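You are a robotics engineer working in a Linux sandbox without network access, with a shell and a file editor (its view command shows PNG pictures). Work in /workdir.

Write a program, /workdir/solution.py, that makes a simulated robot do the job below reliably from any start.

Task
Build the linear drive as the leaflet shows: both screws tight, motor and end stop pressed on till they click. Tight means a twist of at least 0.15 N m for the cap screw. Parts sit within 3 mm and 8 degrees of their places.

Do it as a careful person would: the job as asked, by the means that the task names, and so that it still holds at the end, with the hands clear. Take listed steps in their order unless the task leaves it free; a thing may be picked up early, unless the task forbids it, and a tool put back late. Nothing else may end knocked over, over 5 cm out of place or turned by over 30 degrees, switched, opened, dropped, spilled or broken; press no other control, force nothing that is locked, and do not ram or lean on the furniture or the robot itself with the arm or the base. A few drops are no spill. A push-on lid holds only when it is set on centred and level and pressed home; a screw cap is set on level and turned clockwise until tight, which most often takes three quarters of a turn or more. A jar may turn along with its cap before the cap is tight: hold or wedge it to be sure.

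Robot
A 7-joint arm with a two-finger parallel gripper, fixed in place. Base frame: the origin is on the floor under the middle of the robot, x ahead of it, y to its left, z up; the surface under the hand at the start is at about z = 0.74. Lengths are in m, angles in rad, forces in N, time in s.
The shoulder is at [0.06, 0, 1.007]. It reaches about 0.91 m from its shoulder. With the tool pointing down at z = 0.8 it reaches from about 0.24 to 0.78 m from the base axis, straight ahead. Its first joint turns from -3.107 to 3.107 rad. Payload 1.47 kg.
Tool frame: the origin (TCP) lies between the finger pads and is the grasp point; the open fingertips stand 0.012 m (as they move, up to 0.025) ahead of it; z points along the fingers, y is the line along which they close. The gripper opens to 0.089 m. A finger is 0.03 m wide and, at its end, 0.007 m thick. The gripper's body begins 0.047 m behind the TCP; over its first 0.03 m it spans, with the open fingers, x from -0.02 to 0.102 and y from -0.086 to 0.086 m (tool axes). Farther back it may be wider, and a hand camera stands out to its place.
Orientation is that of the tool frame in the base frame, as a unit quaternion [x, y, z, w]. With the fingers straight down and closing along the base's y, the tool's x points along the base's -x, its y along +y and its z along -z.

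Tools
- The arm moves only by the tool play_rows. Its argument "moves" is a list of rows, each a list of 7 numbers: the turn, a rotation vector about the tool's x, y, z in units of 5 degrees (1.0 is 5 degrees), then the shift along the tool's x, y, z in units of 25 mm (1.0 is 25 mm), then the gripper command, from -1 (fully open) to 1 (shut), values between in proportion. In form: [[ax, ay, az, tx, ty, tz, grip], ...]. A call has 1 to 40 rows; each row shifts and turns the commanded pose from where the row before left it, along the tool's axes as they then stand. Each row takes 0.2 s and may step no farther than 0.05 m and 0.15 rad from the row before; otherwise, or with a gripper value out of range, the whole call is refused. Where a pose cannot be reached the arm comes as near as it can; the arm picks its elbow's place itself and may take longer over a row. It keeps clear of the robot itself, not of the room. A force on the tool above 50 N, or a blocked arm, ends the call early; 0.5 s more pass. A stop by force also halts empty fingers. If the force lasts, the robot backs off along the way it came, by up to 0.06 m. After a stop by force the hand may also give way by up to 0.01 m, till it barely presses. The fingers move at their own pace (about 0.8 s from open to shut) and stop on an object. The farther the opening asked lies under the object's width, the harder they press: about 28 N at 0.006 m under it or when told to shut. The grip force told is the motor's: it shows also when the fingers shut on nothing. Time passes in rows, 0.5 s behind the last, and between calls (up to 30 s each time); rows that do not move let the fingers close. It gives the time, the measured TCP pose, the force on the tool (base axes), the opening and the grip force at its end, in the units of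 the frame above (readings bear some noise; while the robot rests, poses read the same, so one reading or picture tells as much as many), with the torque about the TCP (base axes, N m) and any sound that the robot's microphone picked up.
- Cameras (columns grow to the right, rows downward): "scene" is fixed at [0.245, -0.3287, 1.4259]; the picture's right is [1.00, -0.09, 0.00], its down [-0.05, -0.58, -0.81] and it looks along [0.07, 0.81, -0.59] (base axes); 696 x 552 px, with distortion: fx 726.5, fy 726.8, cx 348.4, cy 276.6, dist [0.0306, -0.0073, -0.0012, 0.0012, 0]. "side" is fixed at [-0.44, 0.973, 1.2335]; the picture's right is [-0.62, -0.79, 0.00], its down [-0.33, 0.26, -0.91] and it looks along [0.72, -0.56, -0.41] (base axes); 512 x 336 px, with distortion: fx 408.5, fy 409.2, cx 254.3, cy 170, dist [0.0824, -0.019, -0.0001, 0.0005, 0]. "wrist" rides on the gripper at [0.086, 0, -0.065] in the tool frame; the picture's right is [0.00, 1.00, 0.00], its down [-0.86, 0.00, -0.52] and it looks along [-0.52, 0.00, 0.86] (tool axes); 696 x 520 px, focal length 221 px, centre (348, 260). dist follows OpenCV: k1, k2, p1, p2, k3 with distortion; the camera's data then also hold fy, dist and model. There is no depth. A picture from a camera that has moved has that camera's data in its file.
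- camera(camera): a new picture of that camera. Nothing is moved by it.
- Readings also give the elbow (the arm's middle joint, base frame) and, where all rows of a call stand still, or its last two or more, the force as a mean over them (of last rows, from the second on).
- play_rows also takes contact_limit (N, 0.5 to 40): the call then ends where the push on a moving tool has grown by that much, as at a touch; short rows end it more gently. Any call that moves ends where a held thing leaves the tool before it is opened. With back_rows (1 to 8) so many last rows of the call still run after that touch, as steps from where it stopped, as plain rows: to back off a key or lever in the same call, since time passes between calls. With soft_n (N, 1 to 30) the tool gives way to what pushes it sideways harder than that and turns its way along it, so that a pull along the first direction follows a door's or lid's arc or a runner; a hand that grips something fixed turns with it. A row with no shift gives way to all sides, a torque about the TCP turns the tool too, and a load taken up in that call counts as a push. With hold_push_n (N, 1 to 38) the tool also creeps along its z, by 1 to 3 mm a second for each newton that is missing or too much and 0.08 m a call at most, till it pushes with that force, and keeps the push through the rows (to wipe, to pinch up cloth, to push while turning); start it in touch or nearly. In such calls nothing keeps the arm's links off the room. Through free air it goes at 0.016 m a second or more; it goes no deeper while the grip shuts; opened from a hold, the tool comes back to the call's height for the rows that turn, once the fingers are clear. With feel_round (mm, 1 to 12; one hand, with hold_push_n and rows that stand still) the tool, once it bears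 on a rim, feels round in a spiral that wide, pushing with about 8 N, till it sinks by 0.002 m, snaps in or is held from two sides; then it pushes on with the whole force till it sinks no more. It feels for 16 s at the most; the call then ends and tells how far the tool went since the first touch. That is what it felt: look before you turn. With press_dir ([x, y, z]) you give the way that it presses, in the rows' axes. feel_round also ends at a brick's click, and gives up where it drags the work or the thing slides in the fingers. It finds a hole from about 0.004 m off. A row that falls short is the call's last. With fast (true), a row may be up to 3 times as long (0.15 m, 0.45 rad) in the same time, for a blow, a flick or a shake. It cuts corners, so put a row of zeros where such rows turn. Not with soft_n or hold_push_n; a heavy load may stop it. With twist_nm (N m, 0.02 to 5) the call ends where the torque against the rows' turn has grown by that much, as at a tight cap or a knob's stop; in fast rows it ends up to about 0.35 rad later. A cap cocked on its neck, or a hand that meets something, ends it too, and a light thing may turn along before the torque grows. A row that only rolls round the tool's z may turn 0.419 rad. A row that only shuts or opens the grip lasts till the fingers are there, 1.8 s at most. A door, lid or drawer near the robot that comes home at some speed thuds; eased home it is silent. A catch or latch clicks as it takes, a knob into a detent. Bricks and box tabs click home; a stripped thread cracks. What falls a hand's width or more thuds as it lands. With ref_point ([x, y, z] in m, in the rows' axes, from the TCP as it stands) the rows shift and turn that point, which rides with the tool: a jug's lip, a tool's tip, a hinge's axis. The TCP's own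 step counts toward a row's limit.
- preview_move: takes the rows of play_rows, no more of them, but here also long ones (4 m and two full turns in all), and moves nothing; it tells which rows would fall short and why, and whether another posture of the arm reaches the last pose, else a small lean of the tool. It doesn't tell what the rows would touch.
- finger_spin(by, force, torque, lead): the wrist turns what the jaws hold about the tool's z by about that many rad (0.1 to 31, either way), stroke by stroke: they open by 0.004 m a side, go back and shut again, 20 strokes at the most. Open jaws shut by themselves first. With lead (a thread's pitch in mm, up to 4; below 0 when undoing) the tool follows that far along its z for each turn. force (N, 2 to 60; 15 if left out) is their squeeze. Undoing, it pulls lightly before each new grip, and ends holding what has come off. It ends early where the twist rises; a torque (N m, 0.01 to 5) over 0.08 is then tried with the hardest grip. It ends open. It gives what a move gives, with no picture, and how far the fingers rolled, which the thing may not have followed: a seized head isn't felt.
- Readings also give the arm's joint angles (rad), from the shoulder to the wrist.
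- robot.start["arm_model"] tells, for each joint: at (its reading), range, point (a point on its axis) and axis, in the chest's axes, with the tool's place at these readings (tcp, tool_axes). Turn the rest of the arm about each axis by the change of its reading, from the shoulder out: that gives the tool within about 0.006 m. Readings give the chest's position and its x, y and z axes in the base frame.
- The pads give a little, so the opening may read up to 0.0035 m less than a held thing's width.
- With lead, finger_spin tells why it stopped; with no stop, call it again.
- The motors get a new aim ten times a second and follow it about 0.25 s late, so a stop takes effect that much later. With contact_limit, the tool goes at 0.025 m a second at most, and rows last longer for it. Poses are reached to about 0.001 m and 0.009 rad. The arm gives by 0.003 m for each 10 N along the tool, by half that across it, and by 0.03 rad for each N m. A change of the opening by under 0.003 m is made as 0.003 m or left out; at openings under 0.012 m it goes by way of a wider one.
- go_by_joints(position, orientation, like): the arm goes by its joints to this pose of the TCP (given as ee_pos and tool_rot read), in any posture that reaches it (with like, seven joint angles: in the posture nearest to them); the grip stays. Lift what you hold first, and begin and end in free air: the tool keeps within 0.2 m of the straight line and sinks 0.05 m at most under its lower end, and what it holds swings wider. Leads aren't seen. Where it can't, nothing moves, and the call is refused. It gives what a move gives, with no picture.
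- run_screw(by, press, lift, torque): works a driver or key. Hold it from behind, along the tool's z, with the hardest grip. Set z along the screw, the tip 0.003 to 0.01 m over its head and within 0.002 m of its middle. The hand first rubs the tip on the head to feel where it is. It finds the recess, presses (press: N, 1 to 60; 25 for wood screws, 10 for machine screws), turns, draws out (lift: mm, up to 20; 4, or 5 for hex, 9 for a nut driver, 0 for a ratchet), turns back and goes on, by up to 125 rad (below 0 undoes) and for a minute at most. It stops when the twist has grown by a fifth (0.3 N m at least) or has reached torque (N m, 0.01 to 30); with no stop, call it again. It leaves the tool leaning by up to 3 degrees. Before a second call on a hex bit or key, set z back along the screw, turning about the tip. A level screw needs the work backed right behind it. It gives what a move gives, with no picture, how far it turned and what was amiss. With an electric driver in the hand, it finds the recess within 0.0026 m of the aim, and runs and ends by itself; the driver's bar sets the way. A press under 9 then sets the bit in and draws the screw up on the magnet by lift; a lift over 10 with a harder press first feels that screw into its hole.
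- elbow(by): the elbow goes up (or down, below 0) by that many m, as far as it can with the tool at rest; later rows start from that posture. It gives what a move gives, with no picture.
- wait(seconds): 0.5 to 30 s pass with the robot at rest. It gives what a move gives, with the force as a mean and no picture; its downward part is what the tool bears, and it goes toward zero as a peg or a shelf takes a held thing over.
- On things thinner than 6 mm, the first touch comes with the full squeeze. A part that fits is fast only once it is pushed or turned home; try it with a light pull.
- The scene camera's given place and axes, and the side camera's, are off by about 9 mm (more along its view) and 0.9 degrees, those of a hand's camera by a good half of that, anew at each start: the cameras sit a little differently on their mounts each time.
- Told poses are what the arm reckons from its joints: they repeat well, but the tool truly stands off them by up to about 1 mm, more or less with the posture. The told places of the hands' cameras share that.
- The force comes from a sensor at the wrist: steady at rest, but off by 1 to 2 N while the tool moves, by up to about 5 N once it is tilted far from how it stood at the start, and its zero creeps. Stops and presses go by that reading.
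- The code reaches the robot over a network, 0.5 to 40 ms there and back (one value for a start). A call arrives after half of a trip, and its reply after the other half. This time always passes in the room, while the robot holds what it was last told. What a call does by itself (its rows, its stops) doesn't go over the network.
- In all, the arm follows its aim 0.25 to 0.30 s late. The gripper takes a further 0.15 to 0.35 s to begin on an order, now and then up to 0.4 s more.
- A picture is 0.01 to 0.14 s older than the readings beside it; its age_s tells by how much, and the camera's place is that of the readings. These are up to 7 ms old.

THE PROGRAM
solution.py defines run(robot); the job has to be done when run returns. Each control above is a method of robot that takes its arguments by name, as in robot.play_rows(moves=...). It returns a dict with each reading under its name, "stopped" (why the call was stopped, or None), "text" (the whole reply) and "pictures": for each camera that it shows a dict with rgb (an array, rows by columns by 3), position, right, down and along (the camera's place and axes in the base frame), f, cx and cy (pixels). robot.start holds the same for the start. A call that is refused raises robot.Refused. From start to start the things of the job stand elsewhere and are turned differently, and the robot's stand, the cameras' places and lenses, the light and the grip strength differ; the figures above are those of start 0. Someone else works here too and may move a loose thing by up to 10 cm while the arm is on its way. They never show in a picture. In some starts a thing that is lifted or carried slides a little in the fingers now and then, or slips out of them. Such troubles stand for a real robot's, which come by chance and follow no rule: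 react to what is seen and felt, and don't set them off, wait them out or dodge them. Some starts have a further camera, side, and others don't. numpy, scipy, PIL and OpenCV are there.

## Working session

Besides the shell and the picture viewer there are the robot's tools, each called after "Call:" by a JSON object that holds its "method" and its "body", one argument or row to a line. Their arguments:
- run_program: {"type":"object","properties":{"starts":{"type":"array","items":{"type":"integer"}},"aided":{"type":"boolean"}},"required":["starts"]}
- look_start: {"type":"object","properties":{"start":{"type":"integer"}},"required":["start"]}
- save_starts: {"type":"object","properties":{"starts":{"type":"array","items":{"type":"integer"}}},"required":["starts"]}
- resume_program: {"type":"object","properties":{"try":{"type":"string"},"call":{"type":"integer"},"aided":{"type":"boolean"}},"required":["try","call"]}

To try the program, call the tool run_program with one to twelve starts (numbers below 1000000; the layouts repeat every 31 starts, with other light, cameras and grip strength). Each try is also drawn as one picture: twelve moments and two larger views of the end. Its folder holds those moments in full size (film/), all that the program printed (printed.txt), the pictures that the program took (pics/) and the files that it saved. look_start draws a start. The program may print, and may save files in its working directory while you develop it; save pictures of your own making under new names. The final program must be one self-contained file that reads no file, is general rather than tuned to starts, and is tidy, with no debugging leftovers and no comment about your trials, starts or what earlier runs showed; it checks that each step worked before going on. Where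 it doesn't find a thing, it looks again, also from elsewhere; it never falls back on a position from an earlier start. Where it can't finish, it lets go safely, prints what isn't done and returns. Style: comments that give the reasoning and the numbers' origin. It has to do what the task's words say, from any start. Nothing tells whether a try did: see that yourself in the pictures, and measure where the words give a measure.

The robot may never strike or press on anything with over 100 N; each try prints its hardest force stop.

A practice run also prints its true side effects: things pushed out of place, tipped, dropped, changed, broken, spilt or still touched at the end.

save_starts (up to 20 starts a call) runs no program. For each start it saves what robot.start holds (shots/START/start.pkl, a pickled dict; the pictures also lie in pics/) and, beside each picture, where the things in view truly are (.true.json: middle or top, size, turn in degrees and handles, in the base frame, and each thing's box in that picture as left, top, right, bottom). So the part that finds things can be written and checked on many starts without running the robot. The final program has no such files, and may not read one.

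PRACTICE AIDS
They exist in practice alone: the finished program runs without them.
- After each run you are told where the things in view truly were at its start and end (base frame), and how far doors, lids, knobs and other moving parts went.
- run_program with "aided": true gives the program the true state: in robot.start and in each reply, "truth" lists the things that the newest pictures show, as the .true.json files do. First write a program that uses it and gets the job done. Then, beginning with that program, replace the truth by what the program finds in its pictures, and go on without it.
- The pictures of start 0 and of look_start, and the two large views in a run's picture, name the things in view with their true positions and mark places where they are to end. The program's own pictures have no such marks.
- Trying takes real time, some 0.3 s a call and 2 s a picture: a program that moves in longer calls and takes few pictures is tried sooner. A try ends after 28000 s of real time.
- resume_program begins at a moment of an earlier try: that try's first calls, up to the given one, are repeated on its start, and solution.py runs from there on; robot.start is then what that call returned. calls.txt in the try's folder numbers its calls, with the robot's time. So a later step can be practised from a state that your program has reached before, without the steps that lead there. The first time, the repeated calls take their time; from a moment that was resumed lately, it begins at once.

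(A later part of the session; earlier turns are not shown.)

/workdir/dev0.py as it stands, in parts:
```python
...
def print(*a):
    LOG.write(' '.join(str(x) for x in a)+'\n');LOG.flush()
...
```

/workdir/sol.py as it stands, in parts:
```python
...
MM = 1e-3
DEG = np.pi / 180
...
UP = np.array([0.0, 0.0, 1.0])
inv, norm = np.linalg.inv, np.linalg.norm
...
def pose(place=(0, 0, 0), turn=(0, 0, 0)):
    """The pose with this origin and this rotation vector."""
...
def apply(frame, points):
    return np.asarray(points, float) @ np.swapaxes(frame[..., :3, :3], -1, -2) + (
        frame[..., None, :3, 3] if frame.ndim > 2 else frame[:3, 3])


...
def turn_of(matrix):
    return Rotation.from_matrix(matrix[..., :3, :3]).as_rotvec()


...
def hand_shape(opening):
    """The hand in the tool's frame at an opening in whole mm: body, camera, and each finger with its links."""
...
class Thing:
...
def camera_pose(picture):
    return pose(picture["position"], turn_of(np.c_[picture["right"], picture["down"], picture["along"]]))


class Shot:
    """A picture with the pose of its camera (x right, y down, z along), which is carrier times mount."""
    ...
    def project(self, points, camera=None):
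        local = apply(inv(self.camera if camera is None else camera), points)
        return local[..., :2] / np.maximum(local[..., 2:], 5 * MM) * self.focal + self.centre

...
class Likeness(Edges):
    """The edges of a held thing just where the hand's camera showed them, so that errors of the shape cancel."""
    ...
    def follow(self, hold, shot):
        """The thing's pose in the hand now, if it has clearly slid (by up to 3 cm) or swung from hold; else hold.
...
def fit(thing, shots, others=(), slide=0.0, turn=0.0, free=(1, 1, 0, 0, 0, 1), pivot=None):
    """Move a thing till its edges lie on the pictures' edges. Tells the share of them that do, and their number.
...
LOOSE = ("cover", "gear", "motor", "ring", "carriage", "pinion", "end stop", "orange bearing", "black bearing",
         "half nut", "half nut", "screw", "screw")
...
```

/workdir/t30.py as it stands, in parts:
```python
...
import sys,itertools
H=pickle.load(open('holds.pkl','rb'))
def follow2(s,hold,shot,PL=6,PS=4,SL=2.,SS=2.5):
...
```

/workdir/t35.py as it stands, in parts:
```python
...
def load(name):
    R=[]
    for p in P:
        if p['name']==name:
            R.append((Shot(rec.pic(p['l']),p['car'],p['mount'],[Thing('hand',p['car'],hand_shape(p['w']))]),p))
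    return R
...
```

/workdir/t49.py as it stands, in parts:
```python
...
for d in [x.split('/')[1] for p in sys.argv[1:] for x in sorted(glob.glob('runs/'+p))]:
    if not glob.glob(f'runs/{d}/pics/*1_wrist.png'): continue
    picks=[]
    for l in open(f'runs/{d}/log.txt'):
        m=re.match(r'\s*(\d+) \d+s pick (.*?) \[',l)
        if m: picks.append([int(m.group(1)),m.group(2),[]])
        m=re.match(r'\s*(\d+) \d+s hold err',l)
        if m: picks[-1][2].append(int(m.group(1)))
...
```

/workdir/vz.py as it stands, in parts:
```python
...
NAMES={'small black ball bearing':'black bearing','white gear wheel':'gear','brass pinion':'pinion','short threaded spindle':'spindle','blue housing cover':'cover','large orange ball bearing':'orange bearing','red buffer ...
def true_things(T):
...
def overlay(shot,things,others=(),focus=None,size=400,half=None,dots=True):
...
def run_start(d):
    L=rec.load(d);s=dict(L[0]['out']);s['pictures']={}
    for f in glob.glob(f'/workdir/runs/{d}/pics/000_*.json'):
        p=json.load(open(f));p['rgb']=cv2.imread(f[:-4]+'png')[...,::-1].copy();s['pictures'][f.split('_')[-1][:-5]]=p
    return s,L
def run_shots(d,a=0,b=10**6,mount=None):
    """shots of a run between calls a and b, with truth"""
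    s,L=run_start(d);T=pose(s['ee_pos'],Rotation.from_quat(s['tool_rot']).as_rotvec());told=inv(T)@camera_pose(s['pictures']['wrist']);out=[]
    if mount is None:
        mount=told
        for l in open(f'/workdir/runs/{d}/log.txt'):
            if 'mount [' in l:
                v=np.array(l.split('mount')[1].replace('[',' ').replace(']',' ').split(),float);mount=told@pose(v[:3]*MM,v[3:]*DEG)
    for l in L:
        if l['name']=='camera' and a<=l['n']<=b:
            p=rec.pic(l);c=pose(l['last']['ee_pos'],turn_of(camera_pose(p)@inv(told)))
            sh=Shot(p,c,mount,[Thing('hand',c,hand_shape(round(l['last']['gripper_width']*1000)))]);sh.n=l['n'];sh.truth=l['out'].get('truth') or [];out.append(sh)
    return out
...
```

```bash
cd /workdir && cat > t60.py <<'E'
# dataset of holds: pick shot + later shots, for tracker tests
from vz import *
import sys,re,glob
D=[]
for d in [x.split('/')[1] for p in sys.argv[1:] for x in sorted(glob.glob('runs/'+p))]:
    if not glob.glob(f'runs/{d}/pics/*1_wrist.png'): print('no pics',d);continue
    picks=[]
    for l in open(f'runs/{d}/log.txt'):
        m=re.match(r'\s*(\d+) \d+s pick (.*?) \[',l)
        if m: picks.append([int(m.group(1)),m.group(2),[]])
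        m=re.match(r'\s*(\d+) \d+s hold err',l)
        if m: picks[-1][2].append(int(m.group(1)))
    s0,L=run_start(d);cams={l['n']:l for l in L if l['name']=='camera'}
    T=pose(s0['ee_pos'],Rotation.from_quat(s0['tool_rot']).as_rotvec());told=inv(T)@camera_pose(s0['pictures']['wrist']);mount=told
    for l in open(f'runs/{d}/log.txt'):
        if 'mount [' in l:
            v=np.array(l.split('mount')[1].replace('[',' ').replace(']',' ').split(),float);mount=told@pose(v[:3]*MM,v[3:]*DEG)
    for n,name,hs in picks:
        if not hs: continue
        k=[c for c in cams if c>n][1];hs=hs[:3]+hs[3::8][:3]
        if not all(h in cams for h in hs): continue
        D.append(dict(d=d,name=name,told=told,mount=mount,ls=[cams[x] for x in [k]+hs]))
pickle.dump(D,open('holds.pkl','wb'));print(len(D))
E
python t60.py "036_*" "038_*" "039_*" "040_*"; ls -la holds.pkl
cat > hv.py <<'E'
from vz import *
def mk(e,l):
    p=rec.pic(l);c=pose(l['last']['ee_pos'],turn_of(camera_pose(p)@inv(e['told'])))
    sh=Shot(p,c,e['mount'],[Thing('hand',c,hand_shape(round(l['last']['gripper_width']*1000)))]);sh.n=l['n'];sh.truth=l['out'].get('truth') or [];return sh
def cases(names=None,part=(0,1)):
    for i,e in enumerate(pickle.load(open('holds.pkl','rb'))):
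        if names and e['name'] not in names or i%part[1]!=part[0]: continue
        shots=[mk(e,l) for l in e['ls']];s=shots[0];TT=true_things(s.truth);c=[t for t in TT if t.name==e['name']]
        if not c: continue
        t=min(c,key=lambda t:norm(t.middle-s.carrier[:3,3]))
        if t.t['tilt']>3 or norm(t.middle-s.carrier[:3,3])>.09: continue
        O=[o for o in TT if o is not t and o.name in LOOSE];fit(t,[s],O,free=(1,1,0,0,0,0))
        yield e,t,O,shots
def err(t,sh,h):
    tt=[x for x in sh.truth if NAMES.get(x['name'])==t.name]
    return min(((apply(sh.carrier@h,t.shape.middle)-x['centre'])*1e3 for x in tt),key=norm).round(1) if tt else None
E
cat > t61.py <<'E'
from hv import *
import sys
for e,t,O,shots in cases():
    s=shots[0];Lk=Likeness(s,t,O);h0=h=inv(s.carrier)@t.pose
    for sh in shots[1:]:
        h=Lk.follow(h,sh);a,b=err(t,sh,h0),err(t,sh,h)
        if a is not None and (abs(a[2])>2 or abs(b[2])>2 or norm(h-h0)>1e-6): print(e['d'],t.name,sh.n,len(Lk.points),'still',a,'followed',b,flush=True)
E
time python t61.py > t61.out; cat t61.out | cut -c1-150
```

```text
852
-rw-r--r-- 1 agent agent 8974042 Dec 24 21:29 holds.pkl
036_start105 cover 348 289 still [-0.3 -1.3  5.8] followed [-0.3 -1.4  2.5]
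036_start105 cover 546 295 still [ 1.3 -0.8 -0.5] followed [ 1.2 -0.6  0.2]
036_start105 key 866 51 still [-0.   0.1  7.1] followed [-0.   0.1  0.6]
036_start105 key 871 51 still [0.6 0.8 6.3] followed [ 0.6  0.7 -0.2]
036_start113 gear 138 165 still [-1.8 -0.2  4.3] followed [-1.5 -0.1  0.5]
036_start113 key 437 52 still [0.1 1.  2.6] followed [ 0.1  1.  -0.6]
036_start115 cover 308 228 still [-0.5  0.4  0.2] followed [-0.2 -0.  -0.6]
036_start117 key 446 52 still [-0.1 -0.2  6.5] followed [-0.1 -0.2  0.2]
036_start117 key 451 52 still [-0.3  0.1  6.1] followed [-0.4  0.1 -0.2]
036_start117 key 510 53 still [ 0.4 -0.3  5.4] followed [ 0.4 -0.3 -0.9]
036_start117 key 519 53 still [1.1 0.4 6.2] followed [ 1.1  0.5 -0. ]
036_start117 half nut 852 85 still [-0.2  0.3  0.1] followed [-0.3  0.3 -0.6]
036_start122 cover 344 287 still [-0.6  0.2  0.6] followed [-0.6  0.1  0.1]
036_start122 end stop 1010 83 still [ 0.2 -0.5 -3.8] followed [ 0.2 -0.5 -0.5]
036_start123 screw 451 41 still [ 0.2 -0.6  1.5] followed [ 0.2 -0.6  0. ]
036_start123 key 593 43 still [-0.7 -1.3  5.2] followed [-0.7 -1.3 -1.1]
036_start123 key 601 43 still [ 1.6 -1.1  4.8] followed [ 1.6 -1.2 -1.5]
036_start123 key 676 53 still [-0.7 -0.6  6.6] followed [-0.7 -0.6  0.4]
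036_start123 key 752 53 still [-0.2  0.2  4.4] followed [-0.2  0.2  0.2]
036_start123 key 761 53 still [-0.8 -1.1  4. ] followed [-0.8 -1.  -0.2]
036_start123 key 817 44 still [ 1.1 -1.3 -2.4] followed [ 1.1 -1.3 -2.4]
036_start123 key 834 44 still [ 1.2 -0.3  0.1] followed [ 1.2 -0.3 -6.9]
036_start126 key 493 56 still [-0.2 -0.3  4.3] followed [-0.2 -0.3 -0.2]
036_start126 key 501 56 still [-0.5  0.2  4.1] followed [-0.5  0.2 -0.4]
036_start126 key 544 46 still [-1.8 -0.8 -2.3] followed [-1.8 -0.8 -2.3]
036_start126 key 564 46 still [-2.4 -2.   3.2] followed [-2.4 -2.  -2.8]
036_start126 key 573 46 still [ 0.6 -1.2  3.1] followed [ 0.6 -1.2 -2.9]
036_start126 key 718 45 still [ 1.4  1.  -2.6] followed [ 1.4  1.  -2.6]
036_start126 key 727 45 still [-2.2  2.4 -2.5] followed [-2.2  2.4 -2.5]
036_start126 key 734 45 still [-0.8  1.3 -2.6] followed [-0.8  1.3 -2.6]
036_start126 key 744 45 still [-1.3  1.2  4.6] followed [-1.3  1.2 -1.6]
036_start126 key 809 55 still [-0.7  0.5  3.5] followed [-0.8  0.5  0.2]
038_start160 gear 153 169 still [ 1.5 -1.   1.7] followed [ 1.5 -1.  -0.1]
038_start160 cover 336 256 still [ 0.6 -0.   0.6] followed [ 0.9 -0.  -0.3]
038_start161 cover 326 280 still [-0.7  0.   1.7] followed [-0.9 -0.2 -0.1]
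038_start161 cover 337 280 still [-0.3 -0.3  1.4] followed [-0.3 -0.3  0.5]
038_start161 cover 342 280 still [-0.2 -0.4  1.3] followed [-0.2 -0.4  0.4]
038_start161 cover 347 280 still [-0.7 -0.7  1.3] followed [-0.8 -0.7  0.4]
038_start161 cover 396 280 still [-0.4 -0.2  0.7] followed [-0.5 -0.2 -0.3]
038_start161 cover 463 277 still [-0.5 -0.   0.8] followed [-0.5 -0.1  0. ]
038_start161 screw 522 53 still [-1.1  1.   1.6] followed [-1.1  1.   0.1]
038_start161 key 794 53 still [ 0.1 -0.3  3.7] followed [ 0.1 -0.2 -0.8]
038_start161 key 802 53 still [-1.4 -0.1  4.6] followed [-1.4 -0.1  0.1]
038_start161 key 877 50 still [-0.1  2.9 -2.1] followed [-0.1  2.9 -2.1]
038_start164 carriage 782 118 still [-5.3  2.1 -0.1] followed [-4.1  1.8  4.8]
038_start164 carriage 788 118 still [-4.   1.6  0.1] followed [-2.4  1.2  3.8]
038_start164 carriage 791 118 still [-3.3  0.8  0.1] followed [-0.9  0.1  1.4]
038_start165 cover 306 284 still [-0.3 -0.   0.2] followed [-0.3 -0.3 -0.6]
038_start170 cover 280 278 still [ 0.4 -1.2  1.8] followed [ 0.4 -1.5 -0.2]
038_start170 key 385 54 still [-0.2 -0.6  2.4] followed [-0.2 -0.6  0.2]
038_start170 key 391 54 still [-0.2  0.9  2.7] followed [-0.2  0.9  0.5]
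038_start171 key 578 55 still [-0.1 -0.9  4.1] followed [-0.  -0.9 -0.4]
038_start171 key 585 55 still [-4.3  4.8 11.1] followed [-4.3  4.8 -0.4]
038_start171 key 627 55 still [-3.9  4.6 10.2] followed [-3.9  4.5 -1.3]
038_start171 key 790 58 still [-1.  -0.4  6. ] followed [-1.  -0.4  0. ]
038_start171 key 799 58 still [ 0.  -1.1  6.6] followed [ 0.  -1.1  0.6]
038_start172 key 624 53 still [ 0.4 -1.2  4. ] followed [ 0.4 -1.2 -0.2]
038_start172 key 940 54 still [ 0.2 -0.2  3. ] followed [ 0.2 -0.2 -0. ]
038_start172 key 1000 54 still [ 0.  -1.4  2.6] followed [ 0.  -1.4 -1.7]
038_start172 key 1007 54 still [ 1.6 -0.4  3.3] followed [ 1.6 -0.4 -0.9]
038_start172 key 1072 43 still [-1.  -1.8 -2.1] followed [-1.  -1.8 -2.1]
038_start172 key 1082 43 still [-0.5 -1.7 -2.5] followed [-0.5 -1.7 -2.5]
039_start193 cover 308 277 still [-0.2  0.6  1. ] followed [ 0.1  0.6 -0. ]
039_start197 cover 270 281 still [ 0.4 -0.1  0.9] followed [ 0.4 -0.2 -0.6]
039_start197 cover 278 281 still [ 0.6 -0.1  0.4] followed [ 0.6 -0.2 -1.1]
039_start197 cover 285 281 still [0.5 0.1 0.6] followed [ 0.5 -0.  -0.8]
039_start197 cover 292 281 still [ 0.  -0.9  0.5] followed [ 0. -1. -1.]
039_start197 screw 343 41 still [ 1.5 -0.5  2.9] followed [ 0.7  0.3 -1.2]
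039_start205 pinion 185 96 still [-0.4  0.8  4.4] followed [-0.6  0.8 -0.8]
039_start205 cover 281 285 still [0.6 0.2 1.9] followed [ 0.8 -0.2 -0. ]
039_start205 cover 292 285 still [ 1.  -0.1  2.3] followed [ 1.1 -0.3  0.3]
039_start205 cover 299 285 still [0.9 0.3 1.8] followed [ 1.1  0.1 -0.1]
039_start205 key 393 51 still [-1.3  0.2 18.7] followed [-1.3  0.2  1.2]
039_start205 key 746 52 still [-0.1  0.5  6.4] followed [-0.1  0.5  0.1]
039_start205 key 920 45 still [ 0.5 -2.8 -2.2] followed [ 0.5 -2.8 -2.2]
039_start205 key 1321 57 still [ 0.  -1.8  2.8] followed [-0.  -1.8 -1.5]
039_start205 key 1544 43 still [ 2.8  4.4 17.3] followed [ 2.8  4.3 -1.7]
039_start205 key 1550 43 still [ 4.2 -3.  17.7] followed [ 4.1 -3.  -1.3]
039_start205 key 1553 43 still [ 3.8 -3.1 17.4] followed [ 3.7 -3.  -1.6]
039_start205 key 1557 43 still [ 4.1 -3.1 17.2] followed [ 4.  -3.1 -1.8]
039_start205 key 1604 43 still [ 2.9 -3.  17.1] followed [ 2.7 -3.  -1.9]
039_start205 key 1657 43 still [ 2.9 -2.6 17.3] followed [ 2.9 -2.6 -1.7]
039_start205 key 1861 52 still [-1.2 -0.6  3. ] followed [-1.2 -0.6 -0.2]
039_start208 key 549 52 still [-2.5 -0.2  3.2] followed [-2.5 -0.2 -0.1]
039_start208 key 558 52 still [-1.2 -1.1  3.2] followed [-1.1 -1.1 -0. ]
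039_start208 key 568 52 still [-1.8 -0.6  3.2] followed [-1.8 -0.6 -0.1]
039_start208 key 578 52 still [-1.2 -1.1  2.9] followed [-1.2 -1.1 -0.3]
039_start208 key 647 52 still [-1.5 -1.8  3.2] followed [-1.5 -1.9 -0. ]
039_start208 key 716 52 still [-0.1  2.6  9.2] followed [-0.1  2.7  1.2]
039_start209 cover 299 279 still [-0.4 -0.6  4.5] followed [-0.4 -0.6  1.7]
039_start209 cover 309 279 still [ 0.3 -0.5  2.9] followed [ 0.3 -1.1  0.2]
039_start209 cover 316 279 still [ 0.7 -0.7  4.1] followed [ 0.8 -1.6  0.4]
039_start211 cover 284 279 still [-0.1 -0.3 -0.2] followed [ 0.  -0.3 -0.7]
039_start212 cover 329 286 still [ 0.7 -1.   2.5] followed [ 0.8 -1.5  0.1]
039_start212 cover 340 286 still [ 0.5 -0.3  2.8] followed [ 0.5 -0.6  0.4]
039_start212 cover 345 286 still [ 0.1 -1.   2.4] followed [ 0.1 -1.3 -0. ]
039_start212 cover 349 286 still [ 0.3 -1.   2.3] followed [ 0.3 -1.3 -0.1]
039_start212 key 568 53 still [ 0.6 -0.7  4.2] followed [ 0.7 -0.7 -0.5]
039_start212 end stop 1091 78 still [-0.   0.4  1.8] followed [-0.   0.4  0.3]
039_start213 cover 268 275 still [ 0.8 -0.1  0.2] followed [ 1.  -0.1 -0.4]
040_start205 cover 325 284 still [-0.5 -0.3  0.3] followed [-0.3 -0.5 -0.6]
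040_start205 ring 653 164 still [ 0.5 -1.   2.6] followed [ 0.9 -1.7  0.8]
040_start211 key 416 55 still [ 0.3 -0.6  4.2] followed [ 0.3 -0.6  0.5]
040_start211 key 481 55 still [ 1.  -1.2  3.4] followed [ 1.  -1.2 -0.4]
040_start217 cover 277 288 still [0.4 0.1 0.2] followed [ 0.6  0.1 -0.7]
040_start219 key 626 55 still [-0.3  0.1  3.6] followed [-0.3  0.1 -0.9]
040_start220 key 599 54 still [-1.   1.2  3.5] followed [-1.   1.2  0.3]
040_start220 key 605 54 still [0.1 1.3 4.2] followed [0.1 1.3 1. ]
040_start220 ring 689 154 still [-0.3  2.8  1.2] followed [-0.5  3.2  0.3]
040_start221 cover 283 281 still [-1.  -0.3  3.1] followed [-1.  -0.8  0.2]
040_start221 cover 291 281 still [-0.2 -0.8  3.6] followed [-0.2 -1.   0.6]
040_start221 cover 295 281 still [-0.  -0.7  2.9] followed [ 0.  -1.  -0.1]
040_start221 cover 299 281 still [-0.3 -1.1  2.8] followed [-0.2 -1.4 -0.2]
040_start221 cover 348 281 still [-0.9 -0.4  3.1] followed [-0.9 -0.7  0.1]
040_start221 key 445 53 still [-1.2  0.5  7.1] followed [-1.2  0.5 -0.2]
040_start221 key 447 53 still [-1.2  0.6  7.1] followed [-1.2  0.6 -0.2]
040_start221 key 455 53 still [ 0.7 -0.5  7.2] followed [ 0.7 -0.5 -0. ]
040_start221 key 599 52 still [-0.6  0.9  3.4] followed [-0.6  0.9 -0.1]
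040_start221 key 670 52 still [-0.7 -0.9  4.3] followed [-0.7 -0.8  0.8]
040_start229 spindle 224 79 still [-0.1 -0.7 20.8] followed [-0.1 -0.7 14.8]
040_start229 spindle 228 79 still [ 0.8  0.5 20.1] followed [ 0.8  0.5 14.1]
040_start229 spindle 235 79 still [ 0.4  1.1 20.1] followed [ 0.4  1.1 14.1]
040_start229 spindle 242 79 still [ 1.   0.7 20.3] followed [ 1.   0.7 14.3]
040_start229 spindle 293 79 still [ 1.2  0.5 20.6] followed [ 1.2  0.5 14.6]
040_start229 spindle 335 79 still [-2.8  0.9 19.8] followed [-2.6  0.8 13.8]
040_start231 gear 136 165 still [-1.3  0.6  2.7] followed [-0.9  0.6  0.5]
040_start231 cover 274 256 still [-0.3 -0.1 -0.2] followed [-0.3 -0.1 -0.5]
040_start231 cover 300 281 still [-0.7  1.1  3.1] followed [-0.1  1.   0.2]
040_start231 cover 305 281 still [0.1 0.7 1.8] followed [0.3 0.7 0.4]
040_start231 cover 312 281 still [-0.6  0.9  2. ] followed [-0.4  0.8  0.6]
040_start231 key 487 52 still [-1.2 -0.3  2.2] followed [-1.2 -0.3 -0.3]
040_start231 key 493 52 still [-0.5  0.2  2.4] followed [-0.5  0.2 -0.1]
040_start231 key 503 52 still [-0.1  0.2  2.7] followed [-0.1  0.2  0.2]
040_start231 key 513 52 still [-0.2  0.3  5.4] followed [-0.2  0.3  0.1]
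040_start231 key 629 55 still [ 1.4 -1.5 -2.1] followed [ 1.4 -1.5 -2.1]
040_start231 key 716 55 still [-2.8 -1.6  3.6] followed [-2.8 -1.7 -1.9]
040_start237 cover 289 281 still [-0.2 -0.   1.4] followed [-0.2 -0.5 -0.1]
040_start237 cover 300 281 still [ 0.4 -0.8  0.7] followed [ 0.5 -1.2 -0.9]
040_start237 cover 304 281 still [-0.1 -0.7  1.1] followed [-0.1 -1.  -0.5]
040_start237 cover 311 281 still [ 0.5 -0.8  1.4] followed [ 0.5 -1.1 -0.1]
040_start241 key 508 52 still [ 0.9 -0.4  7.3] followed [ 0.9 -0.5  0.6]
040_start241 key 570 40 still [0.2 1.  5.6] followed [0.2 1.  0.4]
040_start241 key 580 40 still [-0.   0.2  5.6] followed [-0.   0.2  0.4]
040_start246 key 520 52 still [-1.2 -0.6  5.7] followed [-1.2 -0.7 -0.3]
040_start246 half nut 932 103 still [ 1.4 -0.1 -2.9] followed [ 1.4 -0.1 -2.9]
real	2m25.314s
user	2m21.401s
sys	0m8.138s
```

```bash
cd /workdir && cat > t62.py <<'E'
from hv import *
import sys
for e,t,O,shots in cases(['spindle']):
    s=shots[0];Lk=Likeness(s,t,O);h0=inv(s.carrier)@t.pose
    top=Lk.points[:,2]>.164
    zs=np.arange(-30,5.1,.5)*MM
    for sh in shots[1:3]:
        P=np.array([pose(UP*z)@sh.carrier@h0 for z in zs]);Lk.shot=sh
        px=np.float32(sh.project(apply(P,Lk.points)));n=np.float32(Lk.normals)
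        a,b=(cv2.remap(sh.image,px+k*n,None,cv2.INTER_LINEAR) for k in (1,-1));S=np.tanh(norm(a-b,axis=2)/40)
        st,sa=S[:,top].mean(1),S.mean(1);i0=np.argmin(abs(zs))
        far=abs(zs-zs[st.argmax()])>2*MM
        print(e['d'],sh.n,len(top),top.sum(),'err',err(t,sh,h0),'top: best %.1f %.2f second %.2f at0 %.2f'%(zs[st.argmax()]*1e3,st.max(),st[far].max(),st[abs(zs)<.6*MM].max()),'all: best %.1f %.2f at0 %.2f'%(zs[sa.argmax()]*1e3,sa.max(),sa[abs(zs)<.6*MM].max()))
        if '229' in e['d']: print(st.round(2))
E
python t62.py | cut -c1-200
```

```text
036_start105 287 83 22 err [-0.6  0.1  0.3] top: best -0.5 0.80 second 0.58 at0 0.80 all: best -0.5 0.75 at0 0.75
036_start107 222 88 25 err [-0.6 -0.5 -0.1] top: best -0.5 0.70 second 0.59 at0 0.70 all: best -0.5 0.62 at0 0.62
036_start113 228 81 20 err [-0.5 -0.1  0.1] top: best -0.5 0.67 second 0.55 at0 0.67 all: best -0.5 0.62 at0 0.62
036_start115 270 81 18 err [-1.2  0.4 -0.2] top: best -10.5 0.59 second 0.56 at0 0.51 all: best -30.0 0.64 at0 0.63
036_start117 259 82 20 err [ 0.1  0.6 -0.4] top: best 0.0 0.82 second 0.62 at0 0.82 all: best -0.5 0.75 at0 0.75
036_start122 230 78 18 err [-0.2 -0.1  0.4] top: best 0.0 0.71 second 0.61 at0 0.71 all: best 0.0 0.70 at0 0.70
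036_start122 241 78 18 err [-0.2  0.5 -0.2] top: best 0.0 0.74 second 0.60 at0 0.74 all: best 0.0 0.69 at0 0.69
036_start123 319 84 22 err [-0.7  0.4 -0.2] top: best -0.5 0.75 second 0.54 at0 0.75 all: best -0.5 0.61 at0 0.61
036_start124 201 82 22 err [-0.3 -0.1  0.5] top: best 0.0 0.69 second 0.57 at0 0.69 all: best 0.0 0.65 at0 0.65
036_start125 274 80 25 err [1.  0.1 0.1] top: best 0.0 0.82 second 0.69 at0 0.82 all: best 0.0 0.72 at0 0.72
036_start126 242 80 19 err [-0.5 -0.5 -0.2] top: best 0.0 0.79 second 0.59 at0 0.79 all: best 0.0 0.67 at0 0.67
036_start127 260 73 17 err [ 0.  -0.4  0. ] top: best 0.0 0.74 second 0.54 at0 0.74 all: best 0.0 0.62 at0 0.62
036_start128 230 81 20 err [-0.3 -1.2 -0.2] top: best 0.0 0.75 second 0.58 at0 0.75 all: best 0.0 0.74 at0 0.74
038_start160 240 81 19 err [0.6 0.3 0.7] top: best -0.5 0.71 second 0.52 at0 0.71 all: best -0.5 0.63 at0 0.63
038_start161 250 82 21 err [-0.  -1.3  0.2] top: best -0.5 0.73 second 0.58 at0 0.73 all: best 0.0 0.67 at0 0.67
038_start161 261 82 21 err [ 0.3 -0.9  0.2] top: best 0.0 0.74 second 0.59 at0 0.74 all: best 0.0 0.70 at0 0.70
038_start162 243 81 22 err [-0.2  0.3  0.3] top: best 0.0 0.82 second 0.66 at0 0.82 all: best 0.0 0.68 at0 0.68
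038_start162 254 81 22 err [ 0.5  0.7 -0.4] top: best 0.0 0.79 second 0.61 at0 0.79 all: best 0.0 0.66 at0 0.66
038_start162 380 81 21 err [ 0.1 -0.3  0.5] top: best -0.5 0.72 second 0.64 at0 0.72 all: best -0.5 0.71 at0 0.71
038_start162 389 81 21 err [ 0.  -0.6 -0.1] top: best -2.5 0.71 second 0.68 at0 0.68 all: best 0.0 0.68 at0 0.68
038_start162 523 81 23 err [-0.1 -0.   0. ] top: best 0.0 0.69 second 0.59 at0 0.69 all: best -0.5 0.63 at0 0.63
038_start162 534 81 23 err [ 0.2 -0.3 -0.1] top: best 0.0 0.67 second 0.61 at0 0.67 all: best 0.0 0.67 at0 0.67
038_start163 248 83 23 err [-0.1 -0.1 -0.1] top: best 0.0 0.61 second 0.55 at0 0.61 all: best -30.0 0.56 at0 0.55
038_start164 271 86 26 err [-1.3  0.8 -0.4] top: best 0.0 0.83 second 0.53 at0 0.83 all: best 0.0 0.68 at0 0.68
038_start165 243 88 25 err [-0.1 -0.8 -0.1] top: best 0.0 0.73 second 0.69 at0 0.73 all: best -30.0 0.65 at0 0.61
038_start166 222 89 22 err [-1.4 -0.6 -0.4] top: best 0.0 0.72 second 0.71 at0 0.72 all: best 0.0 0.72 at0 0.72
038_start168 229 86 24 err [-0.2  0.  -0.4] top: best -0.5 0.71 second 0.51 at0 0.71 all: best -0.5 0.70 at0 0.70
038_start170 237 81 20 err [-0.4 -0.1 -0. ] top: best -26.5 0.61 second 0.58 at0 0.54 all: best -27.0 0.57 at0 0.57
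038_start171 237 84 22 err [ 0.1 -0.  -0.1] top: best 0.0 0.82 second 0.57 at0 0.82 all: best 0.0 0.71 at0 0.71
038_start172 245 78 18 err [-0.6 -0.7 -0.1] top: best 0.0 0.71 second 0.65 at0 0.71 all: best 0.5 0.71 at0 0.71
038_start173 230 83 21 err [ 0.2 -0.2  0.8] top: best 0.0 0.79 second 0.61 at0 0.79 all: best -0.5 0.75 at0 0.75
039_start191 215 86 16 err [ 0.1 -0.3  0.7] top: best 0.0 0.71 second 0.63 at0 0.71 all: best 0.0 0.63 at0 0.63
039_start193 242 81 23 err [-0.5  0.6 -0.3] top: best -0.5 0.77 second 0.57 at0 0.77 all: best 0.0 0.71 at0 0.71
039_start197 233 90 28 err [ 0.3  0.4 -0. ] top: best 0.0 0.90 second 0.54 at0 0.90 all: best 0.5 0.79 at0 0.79
039_start205 222 85 22 err [-0.1 -0.2 -0.1] top: best 0.0 0.74 second 0.58 at0 0.74 all: best 0.0 0.62 at0 0.62
039_start207 226 80 21 err [ 0.6 -0.5  0.5] top: best 0.0 0.74 second 0.59 at0 0.74 all: best 0.0 0.67 at0 0.67
039_start208 240 85 24 err [-0.9 -0.5 -0.1] top: best 0.0 0.75 second 0.61 at0 0.75 all: best 0.0 0.73 at0 0.73
039_start208 251 85 24 err [ 0.5 -0.6  0.1] top: best 0.0 0.76 second 0.62 at0 0.76 all: best 0.0 0.65 at0 0.65
039_start209 255 83 22 err [-0.5 -0.4  0.1] top: best -0.5 0.70 second 0.63 at0 0.70 all: best -0.5 0.69 at0 0.69
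039_start211 243 77 19 err [ 0.1 -1.1 -0.1] top: best -29.5 0.63 second 0.61 at0 0.61 all: best -29.5 0.61 at0 0.59
039_start212 262 77 21 err [ 1.  -0.1 -0.5] top: best 0.0 0.83 second 0.64 at0 0.83 all: best 0.0 0.65 at0 0.65
039_start213 228 80 21 err [-0.3 -0.5  0.2] top: best 0.0 0.76 second 0.62 at0 0.76 all: best 0.0 0.70 at0 0.70
039_start214 222 81 20 err [-0.6 -0.  -0.3] top: best 0.0 0.77 second 0.62 at0 0.77 all: best 0.0 0.70 at0 0.70
039_start216 235 83 21 err [ 0.8 -0.4 -0.1] top: best 0.0 0.75 second 0.63 at0 0.75 all: best -0.5 0.66 at0 0.66
039_start216 240 83 21 err [ 1.9 -0.1 -0.4] top: best 0.0 0.81 second 0.63 at0 0.81 all: best 0.0 0.74 at0 0.74
040_start205 259 86 23 err [ 0.1 -0.1 -0.4] top: best 0.0 0.71 second 0.59 at0 0.71 all: best -28.5 0.60 at0 0.60
040_start211 263 80 20 err [ 0.1 -1.6 -0.1] top: best 0.0 0.69 second 0.63 at0 0.69 all: best 0.0 0.68 at0 0.68
040_start217 240 87 25 err [ 0.   0.8 -0.2] top: best 0.0 0.72 second 0.62 at0 0.72 all: best 0.0 0.70 at0 0.70
040_start218 217 86 24 err [-0.1 -0.3  0.4] top: best -0.5 0.74 second 0.65 at0 0.74 all: best 0.0 0.65 at0 0.65
040_start219 401 79 19 err [ 0.8 -0.5 -0. ] top: best -0.5 0.74 second 0.54 at0 0.74 all: best -2.0 0.72 at0 0.70
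040_start220 237 79 18 err [-0.5  0.2 -0.1] top: best 0.0 0.75 second 0.69 at0 0.75 all: best 0.0 0.72 at0 0.72
040_start221 235 73 16 err [-1.  -0.1  0.4] top: best 0.0 0.74 second 0.61 at0 0.74 all: best 0.0 0.54 at0 0.54
040_start221 246 73 16 err [-0.2 -0.   0.5] top: best 0.0 0.73 second 0.62 at0 0.73 all: best 0.0 0.62 at0 0.62
040_start229 224 79 18 err [-0.1 -0.7 20.8] top: best -20.5 0.77 second 0.67 at0 0.46 all: best -21.0 0.68 at0 0.57
[0.64 0.53 0.57 0.59 0.63 0.56 0.6  0.57 0.62 0.58 0.66 0.6  0.64 0.61 0.67 0.66 0.6  0.55 0.74 0.77 0.73 0.61 0.53 0.54 0.55 0.53 0.41 0.42 0.39 0.37 0.39 0.36 0.29 0.33 0.44 0.46 0.41 0.45 0.49
 0.53 0.55 0.51 0.53 0.59 0.59 0.53 0.5  0.58 0.61 0.53 0.45 0.4  0.38 0.39 0.33 0.33 0.33 0.33 0.41 0.45 0.46 0.39 0.45 0.44 0.42 0.39 0.46 0.43 0.42 0.36 0.34]
040_start229 228 79 18 err [ 0.8  0.5 20.1] top: best -20.5 0.75 second 0.66 at0 0.37 all: best -20.5 0.70 at0 0.52
[0.58 0.47 0.52 0.53 0.56 0.48 0.55 0.53 0.57 0.51 0.58 0.55 0.61 0.6  0.65 0.61 0.55 0.57 0.73 0.75 0.65 0.52 0.54 0.51 0.53 0.49 0.4  0.37 0.38 0.32 0.32 0.27 0.23 0.26 0.3  0.31 0.32 0.32 0.36
 0.46 0.52 0.51 0.51 0.52 0.62 0.59 0.52 0.6  0.66 0.58 0.49 0.43 0.46 0.4  0.34 0.29 0.29 0.35 0.4  0.37 0.3  0.33 0.31 0.36 0.32 0.33 0.31 0.27 0.44 0.48 0.46]
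040_start231 214 79 18 err [ 0.6 -0.1 -0.2] top: best -0.5 0.79 second 0.59 at0 0.79 all: best -0.5 0.70 at0 0.70
040_start237 220 88 25 err [0.2 0.8 0. ] top: best -0.5 0.76 second 0.57 at0 0.76 all: best -0.5 0.67 at0 0.67
040_start241 230 81 20 err [-0.5  0.2  0.2] top: best -0.5 0.83 second 0.60 at0 0.83 all: best -0.5 0.62 at0 0.62
040_start246 247 82 22 err [-0.9 -0.7 -0.2] top: best -0.5 0.66 second 0.62 at0 0.66 all: best -1.0 0.68 at0 0.68
040_start246 258 82 22 err [-0.9  0.4 -0.2] top: best -0.5 0.63 second 0.59 at0 0.63 all: best -2.0 0.65 at0 0.65
```

```bash
cd /workdir && cat > t63.py <<'E'
from vz import *
import re,sys
rows=[]
for d in sys.argv[1:]:
    txt=open(f'runs/{d}/log.txt').read();a=int(re.search(r'STEP (\d+) the carriage',txt).group(1));b=int(re.search(r'STEP (\d+) the motor',txt).group(1))
    S=run_shots(d,a,b);ims=[]
    for s in S[:5]:
        TT=true_things(s.truth);t=[t for t in TT if t.name=='carriage'][0]
        ims.append(overlay(s,[t],[o for o in TT if o is not t],size=300,dots=False));print(d,s.n,t.t['yaw'],t.t['tilt'],end=' | ')
    print();rows.append(np.hstack(ims+[ims[0]*0]*(5-len(ims))))
cv2.imwrite('v/a.png',np.vstack(rows))
E
python t63.py 040_start217 040_start241 039_start208 040_start218
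```

```text
040_start217 686 -151.0 0 | 040_start217 696 -151.0 0 | 040_start217 702 -151.0 0 | 040_start217 710 -33.0 0 | 040_start217 717 -33.0 0 | 
040_start241 960 -37.0 0 | 040_start241 967 -37.0 0 | 040_start241 973 -37.0 0 | 040_start241 980 -49.0 2 | 040_start241 990 -50.0 0 | 
039_start208 1069 -173.0 0 | 039_start208 1075 -173.0 0 | 039_start208 1081 -173.0 0 | 039_start208 1089 -96.0 0 | 039_start208 1101 -96.0 0 | 
040_start218 674 -77.0 0 | 040_start218 680 -77.0 0 | 040_start218 685 -77.0 0 | 040_start218 692 -46.0 0 | 040_start218 701 -46.0 0 | 
```

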